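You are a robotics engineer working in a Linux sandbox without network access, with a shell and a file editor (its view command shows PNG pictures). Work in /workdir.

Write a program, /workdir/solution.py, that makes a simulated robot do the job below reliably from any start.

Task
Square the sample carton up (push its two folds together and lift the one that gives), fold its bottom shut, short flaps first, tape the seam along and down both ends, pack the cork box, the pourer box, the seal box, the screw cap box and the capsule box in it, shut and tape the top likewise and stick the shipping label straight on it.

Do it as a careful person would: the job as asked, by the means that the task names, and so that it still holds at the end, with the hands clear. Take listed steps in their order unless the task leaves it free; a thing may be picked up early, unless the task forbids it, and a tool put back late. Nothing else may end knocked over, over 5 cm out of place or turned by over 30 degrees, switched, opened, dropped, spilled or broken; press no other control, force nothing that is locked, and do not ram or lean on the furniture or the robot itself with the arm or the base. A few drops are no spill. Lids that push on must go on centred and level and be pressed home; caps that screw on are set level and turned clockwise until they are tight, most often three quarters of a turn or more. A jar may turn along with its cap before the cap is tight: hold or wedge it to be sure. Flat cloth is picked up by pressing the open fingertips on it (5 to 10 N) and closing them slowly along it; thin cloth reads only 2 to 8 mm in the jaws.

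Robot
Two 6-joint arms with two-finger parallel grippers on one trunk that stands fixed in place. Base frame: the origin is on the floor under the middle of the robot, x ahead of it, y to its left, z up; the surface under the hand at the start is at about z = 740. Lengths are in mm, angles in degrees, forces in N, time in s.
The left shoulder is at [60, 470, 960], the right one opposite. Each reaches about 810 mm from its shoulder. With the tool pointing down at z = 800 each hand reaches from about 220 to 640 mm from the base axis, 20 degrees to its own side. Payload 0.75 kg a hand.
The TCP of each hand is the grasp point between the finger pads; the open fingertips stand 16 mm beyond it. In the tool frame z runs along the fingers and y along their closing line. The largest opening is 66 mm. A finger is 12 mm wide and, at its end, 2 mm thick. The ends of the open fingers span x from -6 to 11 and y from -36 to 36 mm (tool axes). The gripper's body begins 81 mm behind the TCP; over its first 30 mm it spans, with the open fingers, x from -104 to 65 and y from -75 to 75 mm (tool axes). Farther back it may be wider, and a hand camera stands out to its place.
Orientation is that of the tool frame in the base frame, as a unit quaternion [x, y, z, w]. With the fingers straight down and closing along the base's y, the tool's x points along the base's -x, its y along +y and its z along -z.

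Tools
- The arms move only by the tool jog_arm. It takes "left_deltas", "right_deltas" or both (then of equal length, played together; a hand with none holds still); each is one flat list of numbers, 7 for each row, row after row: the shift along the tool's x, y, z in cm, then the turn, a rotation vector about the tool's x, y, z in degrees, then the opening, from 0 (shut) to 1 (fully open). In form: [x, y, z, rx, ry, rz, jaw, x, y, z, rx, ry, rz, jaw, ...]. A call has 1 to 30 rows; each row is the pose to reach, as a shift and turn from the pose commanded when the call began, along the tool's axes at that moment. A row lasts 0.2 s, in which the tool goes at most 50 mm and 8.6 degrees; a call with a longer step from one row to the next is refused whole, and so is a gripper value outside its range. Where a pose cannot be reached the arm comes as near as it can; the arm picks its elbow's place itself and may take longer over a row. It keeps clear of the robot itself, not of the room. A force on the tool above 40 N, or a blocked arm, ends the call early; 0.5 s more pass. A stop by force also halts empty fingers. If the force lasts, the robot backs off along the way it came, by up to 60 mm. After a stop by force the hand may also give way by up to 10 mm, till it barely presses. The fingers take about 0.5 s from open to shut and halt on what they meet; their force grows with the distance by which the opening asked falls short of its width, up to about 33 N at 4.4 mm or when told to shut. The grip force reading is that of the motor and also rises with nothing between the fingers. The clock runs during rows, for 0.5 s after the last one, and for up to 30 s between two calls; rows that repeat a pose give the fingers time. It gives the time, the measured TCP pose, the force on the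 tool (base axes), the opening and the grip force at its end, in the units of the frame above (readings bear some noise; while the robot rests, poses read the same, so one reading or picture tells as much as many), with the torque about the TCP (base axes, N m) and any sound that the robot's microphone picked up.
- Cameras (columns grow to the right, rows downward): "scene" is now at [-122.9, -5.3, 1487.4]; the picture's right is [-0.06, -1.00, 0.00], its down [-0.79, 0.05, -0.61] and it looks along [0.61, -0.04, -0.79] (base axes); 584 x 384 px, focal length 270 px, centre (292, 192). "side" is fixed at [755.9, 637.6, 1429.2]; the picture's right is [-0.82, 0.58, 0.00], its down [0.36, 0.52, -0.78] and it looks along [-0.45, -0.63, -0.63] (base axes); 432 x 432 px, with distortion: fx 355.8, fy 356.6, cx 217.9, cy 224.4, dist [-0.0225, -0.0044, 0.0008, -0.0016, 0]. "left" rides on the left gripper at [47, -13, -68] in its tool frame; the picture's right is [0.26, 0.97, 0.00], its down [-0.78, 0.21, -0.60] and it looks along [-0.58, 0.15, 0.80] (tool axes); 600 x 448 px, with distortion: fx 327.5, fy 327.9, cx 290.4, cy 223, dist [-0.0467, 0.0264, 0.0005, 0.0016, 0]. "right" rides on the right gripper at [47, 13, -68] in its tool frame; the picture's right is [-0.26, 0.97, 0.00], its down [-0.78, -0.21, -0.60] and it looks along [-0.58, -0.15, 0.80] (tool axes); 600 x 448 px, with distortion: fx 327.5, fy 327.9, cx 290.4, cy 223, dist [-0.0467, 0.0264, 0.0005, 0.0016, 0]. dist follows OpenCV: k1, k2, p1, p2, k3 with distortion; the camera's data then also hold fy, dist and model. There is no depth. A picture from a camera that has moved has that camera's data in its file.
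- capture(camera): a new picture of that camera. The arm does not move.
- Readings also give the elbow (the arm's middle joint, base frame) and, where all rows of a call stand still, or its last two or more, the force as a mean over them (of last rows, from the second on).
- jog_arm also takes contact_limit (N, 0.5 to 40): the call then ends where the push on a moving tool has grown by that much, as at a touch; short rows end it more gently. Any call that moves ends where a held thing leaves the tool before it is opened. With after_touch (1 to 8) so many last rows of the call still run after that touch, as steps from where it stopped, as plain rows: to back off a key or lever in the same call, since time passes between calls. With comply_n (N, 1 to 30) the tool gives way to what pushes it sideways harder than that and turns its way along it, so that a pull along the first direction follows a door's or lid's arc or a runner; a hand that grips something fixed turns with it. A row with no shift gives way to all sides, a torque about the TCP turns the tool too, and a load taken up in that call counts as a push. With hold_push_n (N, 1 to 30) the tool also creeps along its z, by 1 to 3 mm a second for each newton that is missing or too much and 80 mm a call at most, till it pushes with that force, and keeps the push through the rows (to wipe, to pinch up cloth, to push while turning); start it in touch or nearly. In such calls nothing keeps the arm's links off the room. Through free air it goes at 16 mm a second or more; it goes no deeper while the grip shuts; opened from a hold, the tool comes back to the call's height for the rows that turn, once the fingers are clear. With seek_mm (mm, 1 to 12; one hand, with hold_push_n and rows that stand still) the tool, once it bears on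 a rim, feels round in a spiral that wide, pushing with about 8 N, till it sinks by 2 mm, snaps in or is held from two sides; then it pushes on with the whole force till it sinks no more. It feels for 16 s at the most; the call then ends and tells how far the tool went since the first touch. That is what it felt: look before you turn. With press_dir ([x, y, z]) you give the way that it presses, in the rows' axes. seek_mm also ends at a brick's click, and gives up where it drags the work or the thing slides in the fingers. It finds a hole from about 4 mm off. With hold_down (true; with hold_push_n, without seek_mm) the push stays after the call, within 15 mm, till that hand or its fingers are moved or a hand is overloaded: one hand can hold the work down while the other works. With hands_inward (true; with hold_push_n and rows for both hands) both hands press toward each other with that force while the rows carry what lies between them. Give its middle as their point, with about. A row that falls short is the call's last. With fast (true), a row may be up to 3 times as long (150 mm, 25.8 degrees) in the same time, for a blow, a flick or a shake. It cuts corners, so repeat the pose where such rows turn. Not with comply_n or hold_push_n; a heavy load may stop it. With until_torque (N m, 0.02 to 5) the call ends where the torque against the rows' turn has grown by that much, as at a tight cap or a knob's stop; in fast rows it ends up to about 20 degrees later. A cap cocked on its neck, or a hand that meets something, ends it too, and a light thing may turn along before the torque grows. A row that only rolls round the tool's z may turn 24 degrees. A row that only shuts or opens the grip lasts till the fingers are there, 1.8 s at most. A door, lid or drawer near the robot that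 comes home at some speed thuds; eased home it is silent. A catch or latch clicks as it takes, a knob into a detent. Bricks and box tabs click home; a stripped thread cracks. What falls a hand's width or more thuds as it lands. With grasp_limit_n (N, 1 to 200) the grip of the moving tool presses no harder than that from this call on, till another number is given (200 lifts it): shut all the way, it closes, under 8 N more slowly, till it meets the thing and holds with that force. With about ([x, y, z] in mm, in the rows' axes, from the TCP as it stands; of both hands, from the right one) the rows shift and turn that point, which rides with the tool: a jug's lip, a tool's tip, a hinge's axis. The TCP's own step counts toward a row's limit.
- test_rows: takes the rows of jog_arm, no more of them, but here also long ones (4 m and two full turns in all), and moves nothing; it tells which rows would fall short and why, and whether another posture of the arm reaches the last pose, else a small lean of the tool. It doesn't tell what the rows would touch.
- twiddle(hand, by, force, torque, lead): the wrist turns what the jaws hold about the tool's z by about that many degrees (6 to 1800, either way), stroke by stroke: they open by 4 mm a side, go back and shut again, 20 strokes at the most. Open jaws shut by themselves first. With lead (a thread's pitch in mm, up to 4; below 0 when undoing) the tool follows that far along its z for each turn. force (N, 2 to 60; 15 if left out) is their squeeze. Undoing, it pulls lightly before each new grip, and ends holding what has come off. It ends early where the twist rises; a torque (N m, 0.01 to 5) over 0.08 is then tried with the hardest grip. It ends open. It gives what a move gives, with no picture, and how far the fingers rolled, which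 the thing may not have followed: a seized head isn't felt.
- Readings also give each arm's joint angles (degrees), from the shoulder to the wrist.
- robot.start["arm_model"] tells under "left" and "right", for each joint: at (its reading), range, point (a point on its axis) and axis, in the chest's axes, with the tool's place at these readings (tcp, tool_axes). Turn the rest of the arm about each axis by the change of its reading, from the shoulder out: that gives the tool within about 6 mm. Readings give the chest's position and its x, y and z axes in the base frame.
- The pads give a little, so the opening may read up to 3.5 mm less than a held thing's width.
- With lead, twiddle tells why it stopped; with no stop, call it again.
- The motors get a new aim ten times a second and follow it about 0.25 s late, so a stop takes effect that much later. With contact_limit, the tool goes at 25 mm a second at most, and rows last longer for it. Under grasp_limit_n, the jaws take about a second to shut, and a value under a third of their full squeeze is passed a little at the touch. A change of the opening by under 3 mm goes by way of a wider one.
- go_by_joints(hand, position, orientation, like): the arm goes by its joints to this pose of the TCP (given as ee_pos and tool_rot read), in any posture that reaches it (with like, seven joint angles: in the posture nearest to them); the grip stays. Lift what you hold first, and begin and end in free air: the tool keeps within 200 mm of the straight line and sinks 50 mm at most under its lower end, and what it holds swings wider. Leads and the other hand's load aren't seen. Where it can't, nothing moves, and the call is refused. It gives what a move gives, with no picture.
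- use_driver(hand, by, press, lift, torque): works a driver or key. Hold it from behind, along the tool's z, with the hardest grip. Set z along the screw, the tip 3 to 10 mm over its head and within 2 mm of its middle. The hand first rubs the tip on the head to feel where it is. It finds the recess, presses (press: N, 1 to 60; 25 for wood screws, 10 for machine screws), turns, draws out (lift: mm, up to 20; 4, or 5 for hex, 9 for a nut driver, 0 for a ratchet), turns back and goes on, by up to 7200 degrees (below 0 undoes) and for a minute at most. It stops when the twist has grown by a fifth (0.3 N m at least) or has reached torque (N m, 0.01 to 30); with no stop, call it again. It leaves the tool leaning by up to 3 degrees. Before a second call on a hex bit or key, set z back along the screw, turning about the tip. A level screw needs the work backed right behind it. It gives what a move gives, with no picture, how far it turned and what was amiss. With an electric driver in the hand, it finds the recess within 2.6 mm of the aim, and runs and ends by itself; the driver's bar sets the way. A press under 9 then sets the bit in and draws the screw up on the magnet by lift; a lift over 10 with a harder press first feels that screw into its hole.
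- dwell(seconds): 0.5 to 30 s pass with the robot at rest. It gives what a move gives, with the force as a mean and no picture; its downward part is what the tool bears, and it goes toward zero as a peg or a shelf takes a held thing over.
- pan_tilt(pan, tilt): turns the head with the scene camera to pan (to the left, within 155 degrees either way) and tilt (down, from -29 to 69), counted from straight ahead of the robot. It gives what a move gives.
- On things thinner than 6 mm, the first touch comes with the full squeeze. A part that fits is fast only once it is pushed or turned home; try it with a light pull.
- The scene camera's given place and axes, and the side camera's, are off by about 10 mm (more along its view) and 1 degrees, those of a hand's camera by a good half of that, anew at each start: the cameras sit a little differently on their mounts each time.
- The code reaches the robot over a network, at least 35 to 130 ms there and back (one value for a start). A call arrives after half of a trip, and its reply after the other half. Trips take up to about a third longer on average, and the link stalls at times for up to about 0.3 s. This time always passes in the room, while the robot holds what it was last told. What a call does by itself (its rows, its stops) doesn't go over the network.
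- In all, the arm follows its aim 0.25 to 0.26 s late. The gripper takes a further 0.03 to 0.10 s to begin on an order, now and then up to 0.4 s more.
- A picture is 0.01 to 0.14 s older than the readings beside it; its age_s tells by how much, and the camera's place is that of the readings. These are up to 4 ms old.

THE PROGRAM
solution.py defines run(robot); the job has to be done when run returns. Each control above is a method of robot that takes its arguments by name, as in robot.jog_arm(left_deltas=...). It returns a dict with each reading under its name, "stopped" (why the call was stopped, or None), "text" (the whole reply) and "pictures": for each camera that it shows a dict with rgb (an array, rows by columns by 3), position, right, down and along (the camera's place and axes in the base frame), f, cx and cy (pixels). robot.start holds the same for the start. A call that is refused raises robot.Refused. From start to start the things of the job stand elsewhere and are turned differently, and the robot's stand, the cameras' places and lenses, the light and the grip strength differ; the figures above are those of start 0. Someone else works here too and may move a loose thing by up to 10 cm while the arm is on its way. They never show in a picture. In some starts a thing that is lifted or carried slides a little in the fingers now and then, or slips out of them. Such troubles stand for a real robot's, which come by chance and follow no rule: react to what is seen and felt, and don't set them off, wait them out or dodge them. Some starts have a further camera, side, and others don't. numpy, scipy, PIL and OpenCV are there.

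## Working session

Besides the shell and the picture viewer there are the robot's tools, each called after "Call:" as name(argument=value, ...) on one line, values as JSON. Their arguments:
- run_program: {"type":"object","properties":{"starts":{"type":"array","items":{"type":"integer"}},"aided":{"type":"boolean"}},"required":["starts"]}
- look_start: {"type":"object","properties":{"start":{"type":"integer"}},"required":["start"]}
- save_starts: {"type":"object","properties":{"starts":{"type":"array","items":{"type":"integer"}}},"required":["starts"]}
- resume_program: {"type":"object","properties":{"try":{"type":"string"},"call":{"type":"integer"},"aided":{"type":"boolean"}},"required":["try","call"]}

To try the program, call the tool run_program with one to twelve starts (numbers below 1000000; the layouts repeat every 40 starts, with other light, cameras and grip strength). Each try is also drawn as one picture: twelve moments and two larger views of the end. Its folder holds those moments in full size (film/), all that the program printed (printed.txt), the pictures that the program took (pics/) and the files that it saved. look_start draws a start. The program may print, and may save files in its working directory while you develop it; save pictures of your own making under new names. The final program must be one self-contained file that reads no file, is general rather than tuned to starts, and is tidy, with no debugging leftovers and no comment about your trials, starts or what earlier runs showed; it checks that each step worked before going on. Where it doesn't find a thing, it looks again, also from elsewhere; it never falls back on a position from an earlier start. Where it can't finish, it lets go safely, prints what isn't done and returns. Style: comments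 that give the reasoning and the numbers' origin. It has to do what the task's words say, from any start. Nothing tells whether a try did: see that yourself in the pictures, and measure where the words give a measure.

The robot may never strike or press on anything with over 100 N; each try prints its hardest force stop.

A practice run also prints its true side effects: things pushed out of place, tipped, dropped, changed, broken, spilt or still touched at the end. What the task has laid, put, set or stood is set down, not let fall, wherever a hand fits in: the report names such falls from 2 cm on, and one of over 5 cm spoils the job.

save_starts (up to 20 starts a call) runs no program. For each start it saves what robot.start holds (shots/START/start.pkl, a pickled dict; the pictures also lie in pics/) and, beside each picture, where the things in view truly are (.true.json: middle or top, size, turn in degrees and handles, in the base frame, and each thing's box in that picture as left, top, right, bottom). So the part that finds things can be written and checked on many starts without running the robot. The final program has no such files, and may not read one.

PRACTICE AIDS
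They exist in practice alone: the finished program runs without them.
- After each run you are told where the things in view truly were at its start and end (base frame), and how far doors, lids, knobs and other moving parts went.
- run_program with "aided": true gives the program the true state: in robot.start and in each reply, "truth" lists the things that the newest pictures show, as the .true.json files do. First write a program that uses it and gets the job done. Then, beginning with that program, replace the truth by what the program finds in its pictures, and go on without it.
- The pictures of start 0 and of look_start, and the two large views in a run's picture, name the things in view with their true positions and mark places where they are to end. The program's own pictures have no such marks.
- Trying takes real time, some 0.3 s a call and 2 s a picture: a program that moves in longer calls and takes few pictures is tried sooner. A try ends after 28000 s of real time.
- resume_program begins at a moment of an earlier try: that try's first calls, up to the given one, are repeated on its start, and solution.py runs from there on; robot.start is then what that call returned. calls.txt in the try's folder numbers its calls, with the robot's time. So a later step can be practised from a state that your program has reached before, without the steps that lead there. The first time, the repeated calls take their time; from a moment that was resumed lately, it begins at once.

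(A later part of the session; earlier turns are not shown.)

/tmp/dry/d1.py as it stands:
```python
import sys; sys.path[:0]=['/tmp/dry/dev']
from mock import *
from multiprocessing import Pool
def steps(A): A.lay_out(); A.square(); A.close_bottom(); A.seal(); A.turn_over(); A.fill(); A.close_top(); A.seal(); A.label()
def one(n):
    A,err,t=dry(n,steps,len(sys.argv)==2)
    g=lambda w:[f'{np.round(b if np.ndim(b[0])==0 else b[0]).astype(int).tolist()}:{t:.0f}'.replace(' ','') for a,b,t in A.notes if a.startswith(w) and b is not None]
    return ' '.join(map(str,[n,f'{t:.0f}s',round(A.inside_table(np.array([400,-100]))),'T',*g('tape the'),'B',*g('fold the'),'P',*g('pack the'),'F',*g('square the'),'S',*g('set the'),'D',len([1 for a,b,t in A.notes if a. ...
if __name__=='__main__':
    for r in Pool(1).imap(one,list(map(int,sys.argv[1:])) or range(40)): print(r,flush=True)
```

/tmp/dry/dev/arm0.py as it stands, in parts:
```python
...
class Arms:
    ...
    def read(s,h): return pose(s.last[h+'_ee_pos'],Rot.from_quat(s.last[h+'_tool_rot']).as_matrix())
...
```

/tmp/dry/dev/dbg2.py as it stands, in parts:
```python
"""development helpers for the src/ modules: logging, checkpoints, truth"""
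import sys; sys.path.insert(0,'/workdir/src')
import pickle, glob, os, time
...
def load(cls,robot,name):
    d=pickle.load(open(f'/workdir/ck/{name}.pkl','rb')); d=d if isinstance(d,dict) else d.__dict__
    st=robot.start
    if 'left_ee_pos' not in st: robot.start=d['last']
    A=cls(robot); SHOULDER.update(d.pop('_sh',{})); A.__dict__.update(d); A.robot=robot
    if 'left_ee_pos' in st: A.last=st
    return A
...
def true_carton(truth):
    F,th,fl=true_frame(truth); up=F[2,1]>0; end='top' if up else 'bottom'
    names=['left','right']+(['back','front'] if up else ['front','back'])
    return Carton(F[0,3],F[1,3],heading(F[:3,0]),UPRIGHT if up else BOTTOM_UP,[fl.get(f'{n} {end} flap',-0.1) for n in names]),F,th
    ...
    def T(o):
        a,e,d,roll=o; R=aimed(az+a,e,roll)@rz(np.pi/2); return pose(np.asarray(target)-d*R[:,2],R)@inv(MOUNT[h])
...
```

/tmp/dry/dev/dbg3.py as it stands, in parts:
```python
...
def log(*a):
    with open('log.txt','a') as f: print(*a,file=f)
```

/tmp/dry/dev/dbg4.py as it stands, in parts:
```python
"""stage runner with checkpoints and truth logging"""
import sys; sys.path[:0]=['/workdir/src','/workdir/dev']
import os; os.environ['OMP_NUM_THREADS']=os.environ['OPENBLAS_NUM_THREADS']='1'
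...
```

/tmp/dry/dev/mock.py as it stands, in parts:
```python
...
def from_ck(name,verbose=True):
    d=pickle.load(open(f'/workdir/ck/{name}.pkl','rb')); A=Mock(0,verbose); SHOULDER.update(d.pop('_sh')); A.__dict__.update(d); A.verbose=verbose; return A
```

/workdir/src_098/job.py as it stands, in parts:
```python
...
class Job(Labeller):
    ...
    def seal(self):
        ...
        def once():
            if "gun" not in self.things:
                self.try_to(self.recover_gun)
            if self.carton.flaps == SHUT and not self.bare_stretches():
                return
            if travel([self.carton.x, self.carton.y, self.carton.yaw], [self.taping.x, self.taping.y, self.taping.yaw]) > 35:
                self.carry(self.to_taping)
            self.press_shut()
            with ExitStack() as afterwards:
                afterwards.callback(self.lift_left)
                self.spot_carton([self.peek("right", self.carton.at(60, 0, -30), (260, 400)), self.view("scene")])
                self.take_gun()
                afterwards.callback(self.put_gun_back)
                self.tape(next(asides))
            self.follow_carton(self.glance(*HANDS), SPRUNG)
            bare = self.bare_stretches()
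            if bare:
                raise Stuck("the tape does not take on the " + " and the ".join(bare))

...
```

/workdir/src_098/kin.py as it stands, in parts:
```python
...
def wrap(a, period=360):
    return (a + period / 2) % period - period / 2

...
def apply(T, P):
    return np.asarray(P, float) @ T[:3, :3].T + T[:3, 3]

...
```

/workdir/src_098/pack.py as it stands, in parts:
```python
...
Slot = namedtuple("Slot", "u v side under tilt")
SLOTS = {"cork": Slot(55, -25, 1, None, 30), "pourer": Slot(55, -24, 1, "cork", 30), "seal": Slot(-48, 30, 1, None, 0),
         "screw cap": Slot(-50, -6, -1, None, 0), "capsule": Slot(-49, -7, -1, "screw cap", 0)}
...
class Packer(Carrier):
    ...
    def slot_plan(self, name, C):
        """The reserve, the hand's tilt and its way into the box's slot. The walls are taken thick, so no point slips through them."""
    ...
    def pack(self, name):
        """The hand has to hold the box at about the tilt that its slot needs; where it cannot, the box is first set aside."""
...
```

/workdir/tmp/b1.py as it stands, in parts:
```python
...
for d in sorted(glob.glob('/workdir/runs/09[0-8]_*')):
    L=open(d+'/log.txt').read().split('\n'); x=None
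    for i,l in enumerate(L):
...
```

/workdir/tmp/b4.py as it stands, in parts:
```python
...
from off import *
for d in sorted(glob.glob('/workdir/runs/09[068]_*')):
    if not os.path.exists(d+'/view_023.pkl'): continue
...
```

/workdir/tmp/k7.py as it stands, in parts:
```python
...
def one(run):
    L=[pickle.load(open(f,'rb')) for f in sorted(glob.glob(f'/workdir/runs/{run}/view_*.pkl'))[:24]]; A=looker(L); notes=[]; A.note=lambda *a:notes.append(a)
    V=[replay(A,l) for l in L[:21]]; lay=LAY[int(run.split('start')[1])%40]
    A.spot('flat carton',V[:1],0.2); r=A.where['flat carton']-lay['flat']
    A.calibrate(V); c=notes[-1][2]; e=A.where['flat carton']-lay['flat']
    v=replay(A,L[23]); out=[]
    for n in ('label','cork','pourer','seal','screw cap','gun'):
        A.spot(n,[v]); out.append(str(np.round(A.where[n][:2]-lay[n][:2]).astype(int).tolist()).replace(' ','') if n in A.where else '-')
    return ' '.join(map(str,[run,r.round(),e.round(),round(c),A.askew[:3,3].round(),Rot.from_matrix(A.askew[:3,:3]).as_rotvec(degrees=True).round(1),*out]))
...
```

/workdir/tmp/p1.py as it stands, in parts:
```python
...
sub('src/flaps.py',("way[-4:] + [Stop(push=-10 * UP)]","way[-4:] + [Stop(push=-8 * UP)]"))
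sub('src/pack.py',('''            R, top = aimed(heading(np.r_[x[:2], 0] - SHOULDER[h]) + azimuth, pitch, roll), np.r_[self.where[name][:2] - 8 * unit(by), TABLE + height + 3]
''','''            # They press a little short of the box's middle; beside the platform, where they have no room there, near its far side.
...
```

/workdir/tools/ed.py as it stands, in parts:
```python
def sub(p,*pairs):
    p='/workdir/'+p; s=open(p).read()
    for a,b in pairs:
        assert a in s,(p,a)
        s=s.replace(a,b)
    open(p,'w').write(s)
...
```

View /workdir/tmp/a.png

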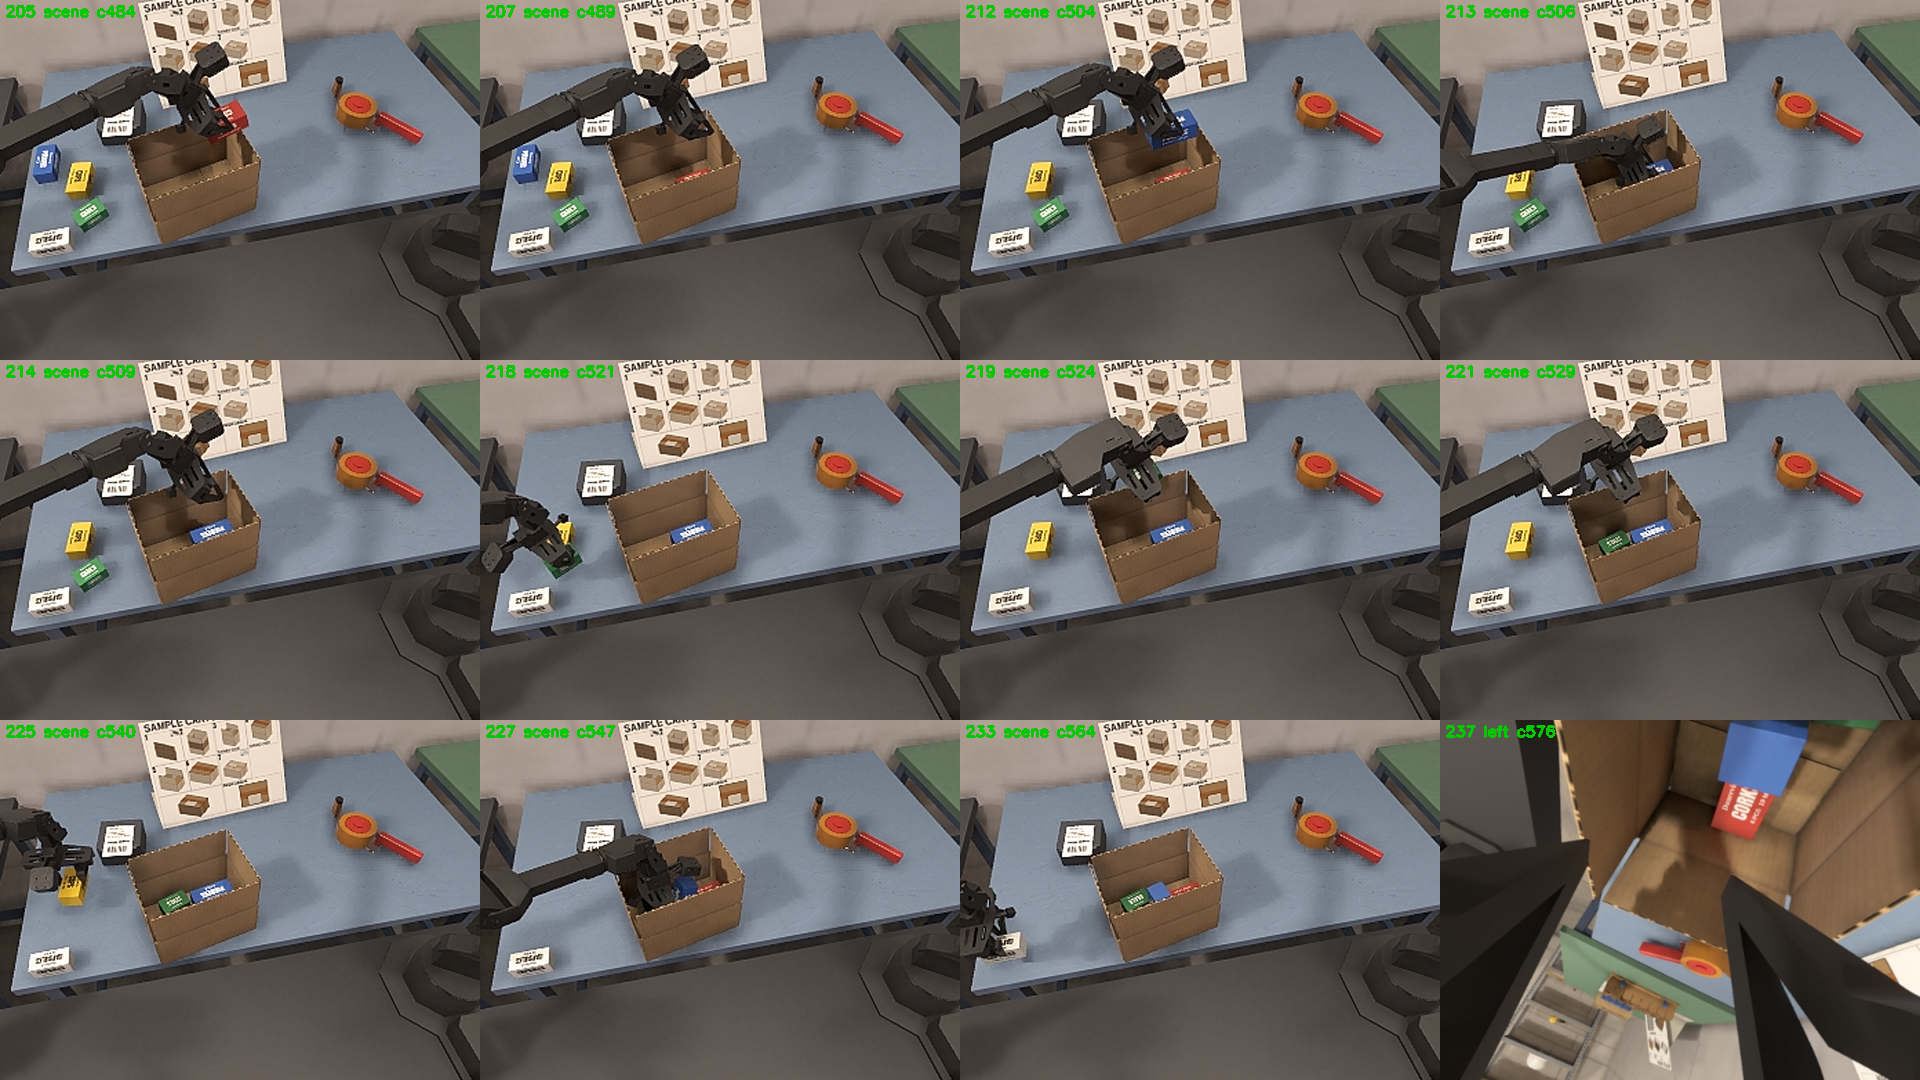

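```bash
cd /workdir && export OMP_NUM_THREADS=1 OPENBLAS_NUM_THREADS=1; grep -n "def true_carton" -A22 dev/dbg2.py; cat > tmp/b6.py <<'E'
import sys,os,re; sys.path[:0]=['/workdir/dev','/workdir/src']
from dbg4 import *
for d in sorted(glob.glob('/workdir/runs/09[068]_*')):
    L=open(d+'/log.txt').read()
    if '===== 7' not in L: continue
    a=int(re.search(r'(\d+) ===== 6',L).group(1)); b=int(re.search(r'(\d+) ===== 7',L).group(1))
    seg=L[L.index('===== 6'):L.index('===== 7')]
    downs=[int(x) for x in re.findall(r'(\d+)   watch down',seg)]
    grips_=re.findall(r'pick ([a-z ]+) Grip\(end=\d, tilt=(-?\d+)',seg)
    out={}; err=None
    for f in sorted(glob.glob(d+'/view_*.pkl'))[120:]:
        l=pickle.load(open(f,'rb'))
        if l['n']<a or not l['truth']: continue
        if l['n']>b: break
        try: C=true_carton(l['truth'])[0]
        except Exception: continue
        K=l['carton']
        if err is None: err=apply(inv(C.T),K.T[:3,3]).round(); 
        for t in l['truth']:
            n=t['name'][:-4]
            if n in BOXES and n not in out and l['n']-3 in downs+[x+1 for x in downs]:
                p=apply(inv(C.T),t['centre'])
                if abs(p[0])<120 and abs(p[1])<85: out[n]=(int(p[0]),int(p[1]),int(wrap(t['yaw']-C.yaw,180)))
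    print(d[-12:],err[:2],out,[g[1] for g in grips_][:2])
E
python tmp/b6.py
```

```text
47:def true_carton(truth):
48-    F,th,fl=true_frame(truth); up=F[2,1]>0; end='top' if up else 'bottom'
49-    names=['left','right']+(['back','front'] if up else ['front','back'])
50-    return Carton(F[0,3],F[1,3],heading(F[:3,0]),UPRIGHT if up else BOTTOM_UP,[fl.get(f'{n} {end} flap',-0.1) for n in names]),F,th
51-BOX={'cork':(90,50,38),'pourer':(100,48,40),'seal':(70,45,34),'screw cap':(92,50,36),'capsule':(85,42,40)}
52-def true_things(A,truth):
53-    for t in truth:
54-        n=t['name']
55-        if n.endswith(' box'): A.things[n[:-4]]=[(pose(t['centre'],yawed(t['yaw'])),BOX[n[:-4]])]
56-        if n=='label feeder': A.things['feeder']=[(pose(t['centre'],yawed(t['yaw'])),[125,160,80])]
57-        if n=='leaflet': A.things['leaflet']=[(pose(t['centre'],yawed(t['yaw'])),t['size'])]
58-def state(A,tag,cam='scene'):
59-    r=shot(A,cam,tag); C,F,th=true_carton(r['truth'])
60-    print(A.calls,tag,*[f"{h[0]}F{push(A,h).round().astype(int).tolist()}".replace(' ','') for h in HANDS],f"c{F[:3,3].round().astype(int).tolist()} yaw {C.yaw:.1f} tilt {np.degrees(np.arccos(abs(F[2,1]))):.1f} th {th:.1f}",np.round(C.flaps).astype(int).tolist())
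61-    return C,r
62-def gun_state(A,r,grip):
63-    for t in r['truth']:
64-        if 'gun' in t['name']:
65-            G=A.tcp('right')@inv(grip); c=apply(inv(G),t['centre'])-[-142,-52,0]
66-            return f"gun off {c.round()} op {A.opening('right')} F {push(A,'right').round()} e {gap(A.tcp('right'),A.want('right'))[1]:.1f}d"
67-    return f"no gun op {A.opening('right')} F {push(A,'right').round()}"
68-def force_at(A,h):
69-    q=A.joints(h); tau=STIFF*(q-A.goal[h])*1e3; J=jac(h,q); R=fk(h,q)[:3,:3]; P=J[:3]+np.cross(J[3:].T,R@A.point[h]).T
090_start110 [-4. -2.] {'cork': (54, -1, 0), 'pourer': (55, -1, 0), 'seal': (-58, 45, 0), 'screw cap': (-52, -25, 1), 'capsule': (-52, -23, 1)} ['33', '33']
/090_start52 [-1. -1.] {'cork': (68, 3, 0), 'pourer': (56, 4, 2), 'seal': (-53, 41, 1), 'screw cap': (-46, -29, 3), 'capsule': (-50, -24, 3)} ['27', '40']
/090_start54 [-5. -4.] {'cork': (55, 0, 0), 'pourer': (51, -2, 0), 'seal': (-44, 49, -3), 'screw cap': (-49, -31, -1), 'capsule': (-46, -22, 0)} ['33', '40']
/090_start57 [6. 0.] {'cork': (60, -1, 2), 'pourer': (69, -11, 0), 'seal': (-38, 48, -2), 'screw cap': (-54, -31, 0), 'capsule': (-52, -26, 0)} ['33', '40']
/090_start59 [-6. -2.] {'cork': (56, 2, 0), 'pourer': (58, 0, 0), 'seal': (-41, 47, 9), 'screw cap': (-49, -26, 0), 'capsule': (-41, -24, 2)} ['33', '40']
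096_start106 [-2. -5.] {'cork': (67, 1, 1), 'pourer': (64, 6, 0), 'seal': (-54, 45, -1), 'screw cap': (-47, -25, 2), 'capsule': (-43, -24, 1)} ['33', '34']
/096_start61 [-3. -3.] {'cork': (56, 1, 0), 'pourer': (58, -1, 0), 'seal': (-50, 44, 0), 'screw cap': (-55, -27, 0), 'capsule': (-45, -18, 1)} ['33', '40']
/096_start62 [ 5. -4.] {'cork': (57, 1, 0), 'pourer': (55, 3, 0), 'seal': (-55, 44, 0), 'screw cap': (-50, -27, 1), 'capsule': (-42, -23, 0)} ['33', '40']
/096_start63 [-5. -1.] {'cork': (56, 0, -1), 'pourer': (60, -3, -1), 'seal': (-54, 43, 0), 'screw cap': (-50, -27, 0), 'capsule': (-44, -23, -1)} ['33', '34']
/096_start65 [1. 1.] {'cork': (56, 1, 0), 'pourer': (51, 0, 0), 'seal': (-49, 46, 3), 'screw cap': (-53, -26, 1), 'capsule': (-51, -21, 2)} ['33', '40']
/096_start67 [-7. -3.] {'cork': (55, 0, -1), 'pourer': (63, 3, 0), 'seal': (-44, 54, 0), 'screw cap': (-48, -24, 0), 'capsule': (-39, -23, 0)} ['33', '34']
/096_start98 [-4. -9.] {'cork': (54, -1, 1), 'pourer': (53, -1, 0), 'seal': (-44, 43, -1), 'screw cap': (-46, -29, 1), 'capsule': (-52, -26, 1)} ['33', '40']
/098_start68 [-5.  1.] {'cork': (59, -1, -2), 'pourer': (57, -5, -2), 'seal': (-49, 49, -1), 'screw cap': (-46, -24, 1), 'capsule': (-54, -19, -1)} ['33', '40']
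/098_start69 [-2. -9.] {'cork': (68, 1, 0), 'pourer': (55, -1, 0), 'seal': (-43, 49, -1), 'screw cap': (-49, -26, 0), 'capsule': (-53, -21, 1)} ['33', '40']
/098_start71 [ -0. -11.] {'cork': (51, 2, 0), 'pourer': (45, 1, 0), 'seal': (-42, 45, 9), 'screw cap': (-63, -29, 7), 'capsule': (-56, -24, 2)} ['33', '40']
/098_start72 [ 3. -4.] {'cork': (54, 0, 0), 'pourer': (65, -1, 0), 'seal': (-46, 47, 3), 'screw cap': (-54, -28, 0), 'capsule': (-52, -22, -1)} ['33', '28']
/098_start74 [ 2. -5.] {'cork': (69, 0, 0), 'pourer': (54, 1, 0), 'seal': (-50, 44, 0), 'screw cap': (-53, -26, 0), 'capsule': (-49, -25, 0)} ['33', '46']
/098_start77 [-2.  5.] {'cork': (53, -2, -2), 'pourer': (50, -2, -2), 'seal': (-46, 46, -1), 'screw cap': (-51, -27, -1), 'capsule': (-55, -21, -1)} ['33', '33']
/098_start78 [-3. -2.] {'cork': (55, -2, -2), 'pourer': (60, -3, -1), 'seal': (-51, 50, -1), 'screw cap': (-51, -27, -2), 'capsule': (-51, -22, -1)} ['33', '33']
/098_start79 [-11.  -4.] {'cork': (51, 1, -1), 'pourer': (52, -2, -2), 'seal': (-46, 42, 0), 'screw cap': (-57, -27, 0), 'capsule': (-45, -22, -3)} ['33', '40']
```

```bash
cd /workdir && export OMP_NUM_THREADS=1 OPENBLAS_NUM_THREADS=1; cat > tmp/b7.py <<'E'
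import sys,os,re; sys.path[:0]=['/workdir/dev','/workdir/src']
from mock import *
import pack
for ck in ('098_start71_s5','098_start69_s5','096_start98_s5'):
    A=from_ck(ck,False); C=A.carton; print(ck,round(C.x),round(C.y),round(C.yaw))
    for name,us in (('cork',(55,60,65)),('pourer',(55,59,63)),('seal',(-48,-54,-60)),('screw cap',(-50,-55,-60)),('capsule',(-49,-55,-60))):
        old=SLOTS[name]; out=[]
        for u in us:
            SLOTS[name]=old._replace(u=u); r=A.slot_plan(name,C); out.append((u,round(r[0],1),r[1]))
        SLOTS[name]=old; print('  ',name,out)
E
time python tmp/b7.py
```

```text
098_start71_s5 360 -40 -78
   cork [(55, 7.5, 33), (60, 3.7, 40), (65, 6.3, 40)]
   pourer [(55, 7.5, 40), (59, 7.5, 40), (63, 7.5, 40)]
   seal [(-48, 7.8, -8), (-54, 7.8, -8), (-60, 3.4, -8)]
   screw cap [(-50, 3.9, 0), (-55, -1.1, 0), (-60, -1.0, -8)]
   capsule [(-49, 4.5, 0), (-55, -1.1, 0), (-60, -2, None)]
098_start69_s5 360 -41 -77
   cork [(55, 7.5, 33), (60, 3.5, 40), (65, 6.1, 40)]
   pourer [(55, 7.5, 40), (59, 7.5, 40), (63, 7.5, 40)]
   seal [(-48, 7.8, -8), (-54, 7.8, -8), (-60, 3.5, -8)]
   screw cap [(-50, 4.0, 0), (-55, -1.0, 0), (-60, -1.5, -8)]
   capsule [(-49, 4.5, 0), (-55, -1.0, 0), (-60, -2, None)]
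096_start98_s5 362 -44 -79
   cork [(55, 7.0, 33), (60, 2.7, 40), (65, 5.4, 40)]
   pourer [(55, 7.4, 40), (59, 7.4, 40), (63, 7.4, 40)]
   seal [(-48, 6.6, -8), (-54, 7.8, -8), (-60, 2.9, -8)]
   screw cap [(-50, 3.0, 0), (-55, -2, None), (-60, -2, None)]
   capsule [(-49, 3.0, 0), (-55, -2, None), (-60, -2, None)]
real	0m14.115s
user	0m14.047s
sys	0m0.052s
```

```bash
cd /workdir && python - <<'E'
import sys; sys.path.insert(0,'tools')
from ed import *
sub('src/pack.py',('"cork": Slot(55,','"cork": Slot(56,'),('"pourer": Slot(55,','"pourer": Slot(61,'),('"seal": Slot(-48,','"seal": Slot(-51,'))
E
cat src/flaps.py; for s in 71 77; do grep -n "trouble\|jam" runs/098_start$s/log.txt; done; grep -n -B8 -A22 "trouble" runs/098_start79/log.txt | cut -c1-200
```

```text
from square import *

# ---- Folding the flaps ----

# The four flaps' angles when let go: a flap springs back to about 0.6 of (its greatest bend less 12 degrees). After the short
# ones are tucked in; after all are folded; under the tape or a hand; and what a folding that broke off may leave.
TUCKED, SPRUNG, SHUT = (52, 52, 0, 0), (87, 87, 48, 48), (90, 90, 90, 90)
HALF_DONE = [(87, 87, 22, 48), (87, 87, 48, 22), (60, 60, 22, 22), TUCKED]
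# A long flap locks against the edge of a short one that is not quite down, so the short ones must be held while it starts.
# Each hand does both: its jaws come astride a long flap, the inner finger pressing the short flap down. At this distance from
# the middle and this pitch, the finger's belly clears the short crease and the jaws' rail clears the long flap.
FINGER_U, FINGER_PITCH = 96.0, 49.0
# Turned in this far, a long flap holds the short ones down; at the second angle it is then free of stress and can be let go.
TURNED, SLACK = 52.0, 21.0
# Where the hands push the long flaps. The right one pushes near the middle, so that it doesn't turn the carton.
PUSH_U = {"left": -FINGER_U, "right": -15.0}

def flap_side(C, h):
    """On which side of the seam this hand works: at the corner that is still a little sharp, so that its push squares the
    carton. Overturning swaps those corners."""
    return SIDE[h] * (1 if C.rim == BOTTOM_UP else -1)

def fingers_inward(C, h, over, pitch=FINGER_PITCH, roll=0):
    """Tool axes for a hand that comes from its own end of the carton; over: whether its camera is above."""
    return turn(C.u, roll) @ aimed(C.yaw - C.skew + 90 + 90 * SIDE[h], pitch, 180 * over)

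def on_short_flap(C, h, over, angle, r, v, off=0, pitch=FINGER_PITCH):
    """The open fingertips on the short flap at this hand's end, r from its crease; the middle between them is at v.
    The push is what the crease's spring (50 to 105 N mm) takes, so the soft arm stays on its way."""
    x = np.interp(angle - pitch, [-15, 15], [9, -4] if over else [-4, 9])
    torque = np.interp(angle, [0, 12, 90], [0, 50, 105]) * (off == 0)
    return Stop(tip_at(C.on_flap(SIDE[h] > 0, angle, r, v, off), fingers_inward(C, h, over, pitch), x), (-SIDE[h] * cosd(angle) * C.u - sind(angle) * UP) * torque / r, 1.0)

def tucking_way(C, h, over):
    """Both open fingertips push the short flap in: one near its middle, one toward the corner that is still a little sharp.
    The flap only fits between the long ones when the corners are square, so it squares the tube as it enters."""
    def at(angle, off=0):
        D = C.placed(C.x, C.y, C.yaw, np.interp(angle, [0, 20], [C.skew, 0]))
        return on_short_flap(D, h, over, angle, np.interp(angle, [0, 90], [56, 43]), 20 * SIDE[h] * (C.rim == BOTTOM_UP), off, 37)

    return [at(0, 35), at(0, 8)] + [at(angle) for angle in np.linspace(0, 100, 11)] + [at(80), at(55, 1), at(35, 25)]

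def on_long_flap(C, h, side, over, angle, r=53.5, off=0, u=None):
    """The left hand's outer fingertip on the long flap on this side, or the right hand's shut ones, leaning out to clear it."""
    R, jaw = (fingers_inward(C, h, over), 1.0) if h == "left" else (fingers_inward(C, h, over, 58, -14 * side), 0.0)
    T = tip_at(C.on_flap(2 + (side > 0), angle, r, u or PUSH_U[h], off), R, x=-4 if over else 9, y=(35 * jaw - 2) * np.sign(side * C.v @ R[:, 1]))
    return Stop(T, (-side * cosd(angle) * C.v - sind(angle) * UP) * (0.5 + angle / 30) * (off == 0), jaw)

def flap_way(C, h, side, over):
    """The jaws come astride the long flap on this side and the inner finger folds the short flap down. They clamp the long
    flap and turn it in, rock it if need be, bring it back to where it is slack and come out, and then push it shut."""
    C, rest, start = C.folded(), min(C.flaps[SIDE[h] > 0] - 10, 50), max(C.flaps[2 + (side > 0)], SLACK)
    short = lambda angle, off=0: on_short_flap(C, h, over, angle, np.interp(angle, [0, 80], [48, LENGTH / 2 - FINGER_U]), side * WIDTH / 2, off)
    turned = lambda angle: swung(short(91).pose, C.at(0, side * WIDTH / 2, 0), C.u, side * angle)
    long = lambda *at, **kw: on_long_flap(C, h, side, over, *at, **kw)
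    if h == "left":
        out = [Stop(shifted(turned(SLACK), 13 * UP), jaw=1.0), long(SLACK, 28, 24)]
    else:
        out = [Stop(shifted(turned(SLACK), 10 * UP), jaw=0.4), Stop(shifted(turned(SLACK), 48 * C.u + 14 * UP)), long(SLACK, off=22, u=145)]
    return dict(short=[Stop(shifted(short(rest, 12).pose, (28 + rest / 3) * SIDE[h] * C.u + 15 * UP)), short(rest, 12)] + [short(a) for a in np.linspace(rest, 91, 10)],
                turn=[Stop(turned(a)) for a in np.linspace(0, TURNED, 4)[1:]],
                rock=[Stop(turned(TURNED - back)) for back in (10, -2, 16, -2, 22, -2)],
                out=[Stop(turned(SLACK), FREE), Stop(turned(SLACK), jaw=0.15), *out],
                long=[long(start, off=15)] + [long(a) for a in np.linspace(start, 90, 8)])

def pressing_way(C):
    """The left hand comes down astride the seam, a fingertip on each long flap. Its camera, below, looks along the seam."""
    on = on_long_flap(C.folded(), "left", 1, 0, 90, u=-82).pose
    return [Stop(shifted(on, z * UP - back * C.u), -force * UP, 1.0) for back, z, force in ((25, 75, 0), (0, 58, 0), (0, 40, 1), (0, 0, 6), (0, 0, 10))]

class Folder(Squarer):
    def best_flap_style(self, C, h, room):
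        poses = lambda style: [stop.pose for part in flap_way(C, h, *style).values() for stop in part]
        return best_of([(flap_side(C, h), over) for over in (0, 1)], lambda style, floor: self.rate(h, poses(style), hand_points(66), room, floor))

    def lagging(self, *hands):
        return max(gap(self.tcp(h), self.want(h))[0] for h in hands)

    def best_tuck(self, C, h, room):
        return best_of((0, 1), lambda over, floor: self.rate(h, poses_of(tucking_way(C, h, over)), hand_points(66), room, floor))

    def tuck(self):
        """Fold both short flaps at once, so that the two pushes cancel."""
        plan = lambda: {h: tucking_way(self.carton, h, self.best_tuck(self.carton, h, self.room(["carton"]))[1]) for h in HANDS}
        self.approach(plan, dict(left=1.0, right=1.0), lambda: self.carton.T, self.follow_carton)
        way = plan()
        for part in (slice(0, 5), slice(5, 9), slice(9, 13), slice(13, None)):
            self.lead("a short flap", **{h: way[h][part] for h in HANDS}, step=7)
            self.watch("tuck")
        self.place(self.carton.folded(*TUCKED))
        self.follow_carton(self.glance(*HANDS))

    def flap_ways(self):
        C, room = self.carton, self.room(["carton"])
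        return {h: flap_way(C, h, *self.best_flap_style(C, h, room)[1]) for h in HANDS}

    def wedged(self):
        """How far the right hand's long flap is behind its aim: by what that hand lags and by what the carton has pushed the left one along."""
        lag = {h: (self.tcp(h) - self.want(h))[:3, 3] for h in HANDS}
        return (lag["right"] - lag["left"]) @ self.carton.v * flap_side(self.carton, "right")

    def sweep(self, h, way, rocking=()):
        """Push a long flap shut. Halfway, a lag of over 12 mm means that it has caught on a short flap's edge. The left hand
        then eases its own flap and turns it in again, which lets the short flaps slip over and under."""
        self.trim[h] = np.zeros(6)
        self.lead("a long flap", **{h: way[:-4]}, step=12)
        self.watch("50")
        for back, forth in zip(rocking[::2], rocking[1::2]):
            if self.wedged() > 12:
                self.lead("a long flap", left=[back, forth], deg=5)
                self.watch(f"rocked {self.wedged():.0f}")
        if self.lagging(h) < 18:
            self.lead("a long flap", **{h: way[-4:] + [Stop(push=-8 * UP)]}, step=7)
            self.watch("90")
        if self.lagging(h) > 16:
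            raise Stuck("the flaps jam")

    def fold_flaps(self):
        """Both hands turn their long flaps in over the short ones. While the left one holds on, and so keeps the short flaps
        down and the carton in place, the right one shuts its flap; then they change parts."""
        self.approach(lambda: {h: way["short"][:1] for h, way in self.flap_ways().items()}, dict(left=1.0, right=1.0), lambda: self.carton.T, self.follow_carton)
        way = self.flap_ways()
        self.lead("a short flap", **{h: way[h]["short"] for h in HANDS}, step=7)
        self.watch("down")
        self.settle(*HANDS, tol=2)
        self.watch("settled")
        # A flap that already leans in slides along the pads as they shut, which ends the call early.
        if self.move(**{h: Stop(jaw=0.0) for h in HANDS}, hold=2):
            self.grip(left=0.0, right=0.0)
        self.watch("clamped")
        if self.lagging(*HANDS) > 14:
            raise Stuck("the long flaps are not between the jaws")
        self.lead("a long flap", **{h: way[h]["turn"] for h in HANDS}, deg=5)
        self.watch("turned")
        self.place(self.carton.folded(*SPRUNG))
        self.lead("a long flap", left=Stop(push=-5 * UP))
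        self.lead("a long flap", right=way["right"]["out"][:3], deg=5, hold=1)
        self.watch("opened")
        try:
            self.sweep("right", way["right"]["out"][3:] + way["right"]["long"], way["left"]["rock"])
        except Stuck:
            self.let_go("right")
            raise
        finally:
            self.move(left=way["left"]["out"][:3], deg=5, hold=1)
        self.sweep("left", way["left"]["out"][3:] + way["left"]["long"])

    def finish_flaps(self):
        """One long flap already holds the short ones down: that one is pressed shut first, and then the other goes freely."""
        plan = lambda: {h: [Stop(shifted(way["long"][0].pose, 45 * UP)), *way["long"]] for h, way in self.flap_ways().items()}
        way = self.approach(plan, dict(left=1.0, right=0.0), lambda: self.carton.T, self.follow_carton)
        left_first = self.carton.flaps[2 + (self.carton.rim == UPRIGHT)] > 40
        for h in HANDS if left_first else HANDS[::-1]:
            self.sweep(h, way[h])

    def flaps_in_reach(self):
        C, room = self.carton, self.room(["carton"])
        return all(self.best_flap_style(C, h, room)[0] > -3 for h in HANDS)

    def shut_flaps(self, home):
        """Fold the short flaps in and the long ones over them; let go, the long ones spring back halfway. A carton that has
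        got out of reach is first carried back to `home`."""
        for _ in range(4):
            try:
                if not self.flaps_in_reach():
                    self.carry(lambda C: shifting(C, home))
                if not any(self.carton.flaps):
                    self.tuck()
                self.finish_flaps() if max(self.carton.flaps[2:]) > 40 else self.fold_flaps()
                self.lead("a long flap", right=[Stop(push=FREE), shifted(self.want("right"), 90 * UP + 40 * self.carton.u)], step=20)
                self.lift_left()
                self.place(self.carton.folded(*SPRUNG))
            except Stuck as trouble:
                self.note("trouble", trouble, None)
                print(f"Folding again, as {trouble}.")
                self.let_go()
            self.follow_carton(self.glance(*HANDS), *{SPRUNG, *HALF_DONE} - {self.carton.flaps})
            if self.carton.flaps == SPRUNG:
                return
        raise Stuck("the flaps do not fold")

    def press_shut(self):
        plan = lambda: {"left": pressing_way(self.carton)}
        self.lead("the long flaps", **self.approach(plan, dict(left=1.0), lambda: self.carton.T, self.follow_carton), step=8)
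        self.place(self.carton.folded(*SHUT))
        self.watch("pressed")

    def lift_left(self):
        self.lead("the flaps", left=[Stop(push=FREE), shifted(self.want("left"), 90 * UP)], step=14)
95:255 v100 trouble the flaps jam None
381:718 v301 trouble the right hand cannot reach [167.  91. 972.] None
286:561 v237 trouble the flaps jam None
310-593   force {'left': [-2.3, 2.6, 31.8]}
311-594   force {'left': [-1.5, 3.4, 31.0]}
312-596 v253 spot gun [ 659. -542.   17.] 82.6
313-596 v253 reach the tape gun GunGrip(slant=50, askew=0) 22.4
314-597   force {'left': [-2.5, 2.0, 31.2]}
315-598   force {'left': [-1.2, 3.6, 31.8]}
316-599   force {'left': [-1.2, 3.5, 31.1]}
317-600 REPLY stopped in row 9 (right hand): the held thing left the tool; the commanded pose is now the measured one []
318:601 v253 trouble the gun does not give None
319-606 v254 spot label [622.  96. -38.] 100.0
320-606 v254 carton [ 391.2 -205.3  -49.6   -0.2   90.    90.    89.8   90.6] 90.3
321-606    true no truth
322-606 v254 carton [ 390.1 -204.2  -49.8    0.1   87.    87.3   50.2   49.4] 86.8
323-606    true no truth
324-607 v255 spot gun handle [ 393. -600.   24.] 95.5
325-610 v257 spot gun [ 656. -537.   18.] 76.2
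326-610 v257 hub 1.0 None
327-616 v260 carton [ 387.3 -202.1  -49.6   -0.4   90.    90.    89.5   89.7] 51.4
328-616    true c[391, -208, 792] yaw -50.3 tilt 0.1 th 89.6 [88, 88, 52, 52]
329-616 v260 carton [ 387.1 -202.   -49.7   -0.3   87.    86.2   50.5   52.3] 70.7
330-616    true c[391, -208, 792] yaw -50.3 tilt 0.1 th 89.6 [88, 88, 52, 52]
331-616 v260 tape seam [0, 0, 1, 0, -1, 0, -1, 0, 0, 0, 0, 0, 0, 0, 0, 0, 0, 0, 0, 0, 0, 0, 0] None
332-616 v260 tape left end [0, 0, 1, 5, 12, 19, 18, 19, 19] None
333-616 v260 tape right end [0, 0, 0, 0, 0, 11, 15, 16, 16] None
334-622 v262 carton [ 388.5 -205.8  -49.4   -0.4   87.    84.3   49.8   51.6] 74.8
335-622    true c[391, -208, 792] yaw -50.2 tilt 0.1 th 89.6 [88, 88, 52, 52]
336-624   watch pressed lF[-0.2,-1.3,-10.7][4,2,2] rF[-0.1,-0.4,1.9][0,0,-3] c[391, -208, 792] yaw -50.2 tilt 0.1 th 89.6 [90, 0, 90, 90]
337-627 v265 carton [ 388.  -204.2  -49.8    0.4   90.    90.    91.5   91.3] 97.3
338-627    true c[391, -208, 792] yaw -50.2 tilt 0.1 th 89.5 [90, 0, 90, 90]
339-627 v265 reach the tape gun GunGrip(slant=50, askew=0) 22.8
340-634 v267 spot gun [ 656. -537.   18.] 93.4
```

```bash
cd /workdir && export OMP_NUM_THREADS=1 OPENBLAS_NUM_THREADS=1; sed -i 's/self.taping.yaw\]) > 35:/self.taping.yaw]) > 25:/' src/job.py; (timeout 500 python tmp/d1.py 76 116 72 62 > tmp/o1.txt &) ; timeout 500 python tmp/d1.py 75 68 102 96; sleep 5; cat tmp/o1.txt; cat tools/sum.sh; cat tools/mont.py | head -20
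```

```text
75 64s 166 T [370,-190,-49]:9 B [360,-130,-90]:15 P [355,-40,-77,1]:7 F [360,-120,-90]:10 S [400,360,0]:10 [500,340,90]:13 [300,320,30]:9 D 0 
68 105s 188 T [385,-190,-49]:8 B [360,-130,-90]:13 P [355,-40,-77,1]:4 F [340,-120,-90]:11 S [460,300,0]:16 [560,300,0]:10 [460,220,0]:10 [580,200,0]:12 D 0 
102 62s 104 T [400,-190,-49]:3 B [405,-130,-90]:15 P [355,-40,-77,1]:7 F [420,-80,-80]:10 S [360,380,60]:12 [440,380,330]:8 [400,400,0]:16 D 0 
96 40s 149 T [385,-190,-49]:8 B [360,-130,-90]:18 P [355,-40,-77,1]:6 F [400,-80,-80]:10 S [400,360,0]:10 [320,120,30]:8 [520,360,0]:10 [300,120,270]:16 [300,320,90]:12 [400,360,0]:16 D 0 
76 66s 157 T [370,-190,-49]:8 B [360,-130,-90]:14 P [355,-40,-77,1]:7 F [400,-60,-80]:11 S [380,400,30]:10 [500,440,30]:10 [580,380,0]:8 D 0 
116 62s 157 T [370,-200,-52]:8 B [360,-130,-90]:17 P [355,-40,-77,1]:9 F [400,-60,-80]:11 S [380,420,30]:10 [280,380,90]:10 D 0 
72 59s 149 T [370,-190,-49]:9 B [360,-130,-90]:20 P [355,-40,-77,1]:7 F [380,-60,-100]:12 S [400,360,0]:11 [520,360,0]:10 [300,240,330]:8 D 0 
62 62s 104 T [400,-200,-52]:5 B [405,-130,-90]:19 P [355,-40,-77,1]:9 F [420,-80,-80]:10 S [360,380,30]:12 [480,400,0]:14 [440,300,30]:8 D 0 
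#!/bin/bash
# sum.sh RUNPREFIX: troubles etc. per start
for d in /workdir/runs/$1_start*; do echo "## $(basename $d) $(grep -c heights $d/log.txt) cracks, $(grep -c 'watch held' $d/log.txt) nudges"; awk '/=====/{st=$3$4} /trouble|stopped in|Stuck:|Error| label \[|heard:.*thud/{print st, $0}' $d/log.txt | sed 's/array//g; s/  */ /g; s/\[ /[/g; s/ None$//; s/(the readings.*//' | cut -c1-${W:-130}; done
import sys, cv2, numpy as np
# mont.py out cols scale files...
out,cols,s=sys.argv[1],int(sys.argv[2]),float(sys.argv[3]); fs=sys.argv[4:]
ims=[]
for f in fs:
    im=cv2.imread(f); im=cv2.resize(im,None,fx=s,fy=s,interpolation=cv2.INTER_AREA if s<1 else cv2.INTER_CUBIC)
    cv2.putText(im,f.split('/')[-1][:-4],(4,14),0,0.5,(0,255,255),1); ims.append(im)
h=max(i.shape[0] for i in ims); w=max(i.shape[1] for i in ims)
rows=(len(ims)+cols-1)//cols
M=np.zeros((rows*h,cols*w,3),np.uint8)
for k,i in enumerate(ims): M[k//cols*h:k//cols*h+i.shape[0],k%cols*w:k%cols*w+i.shape[1]]=i
cv2.imwrite(out,M)
```

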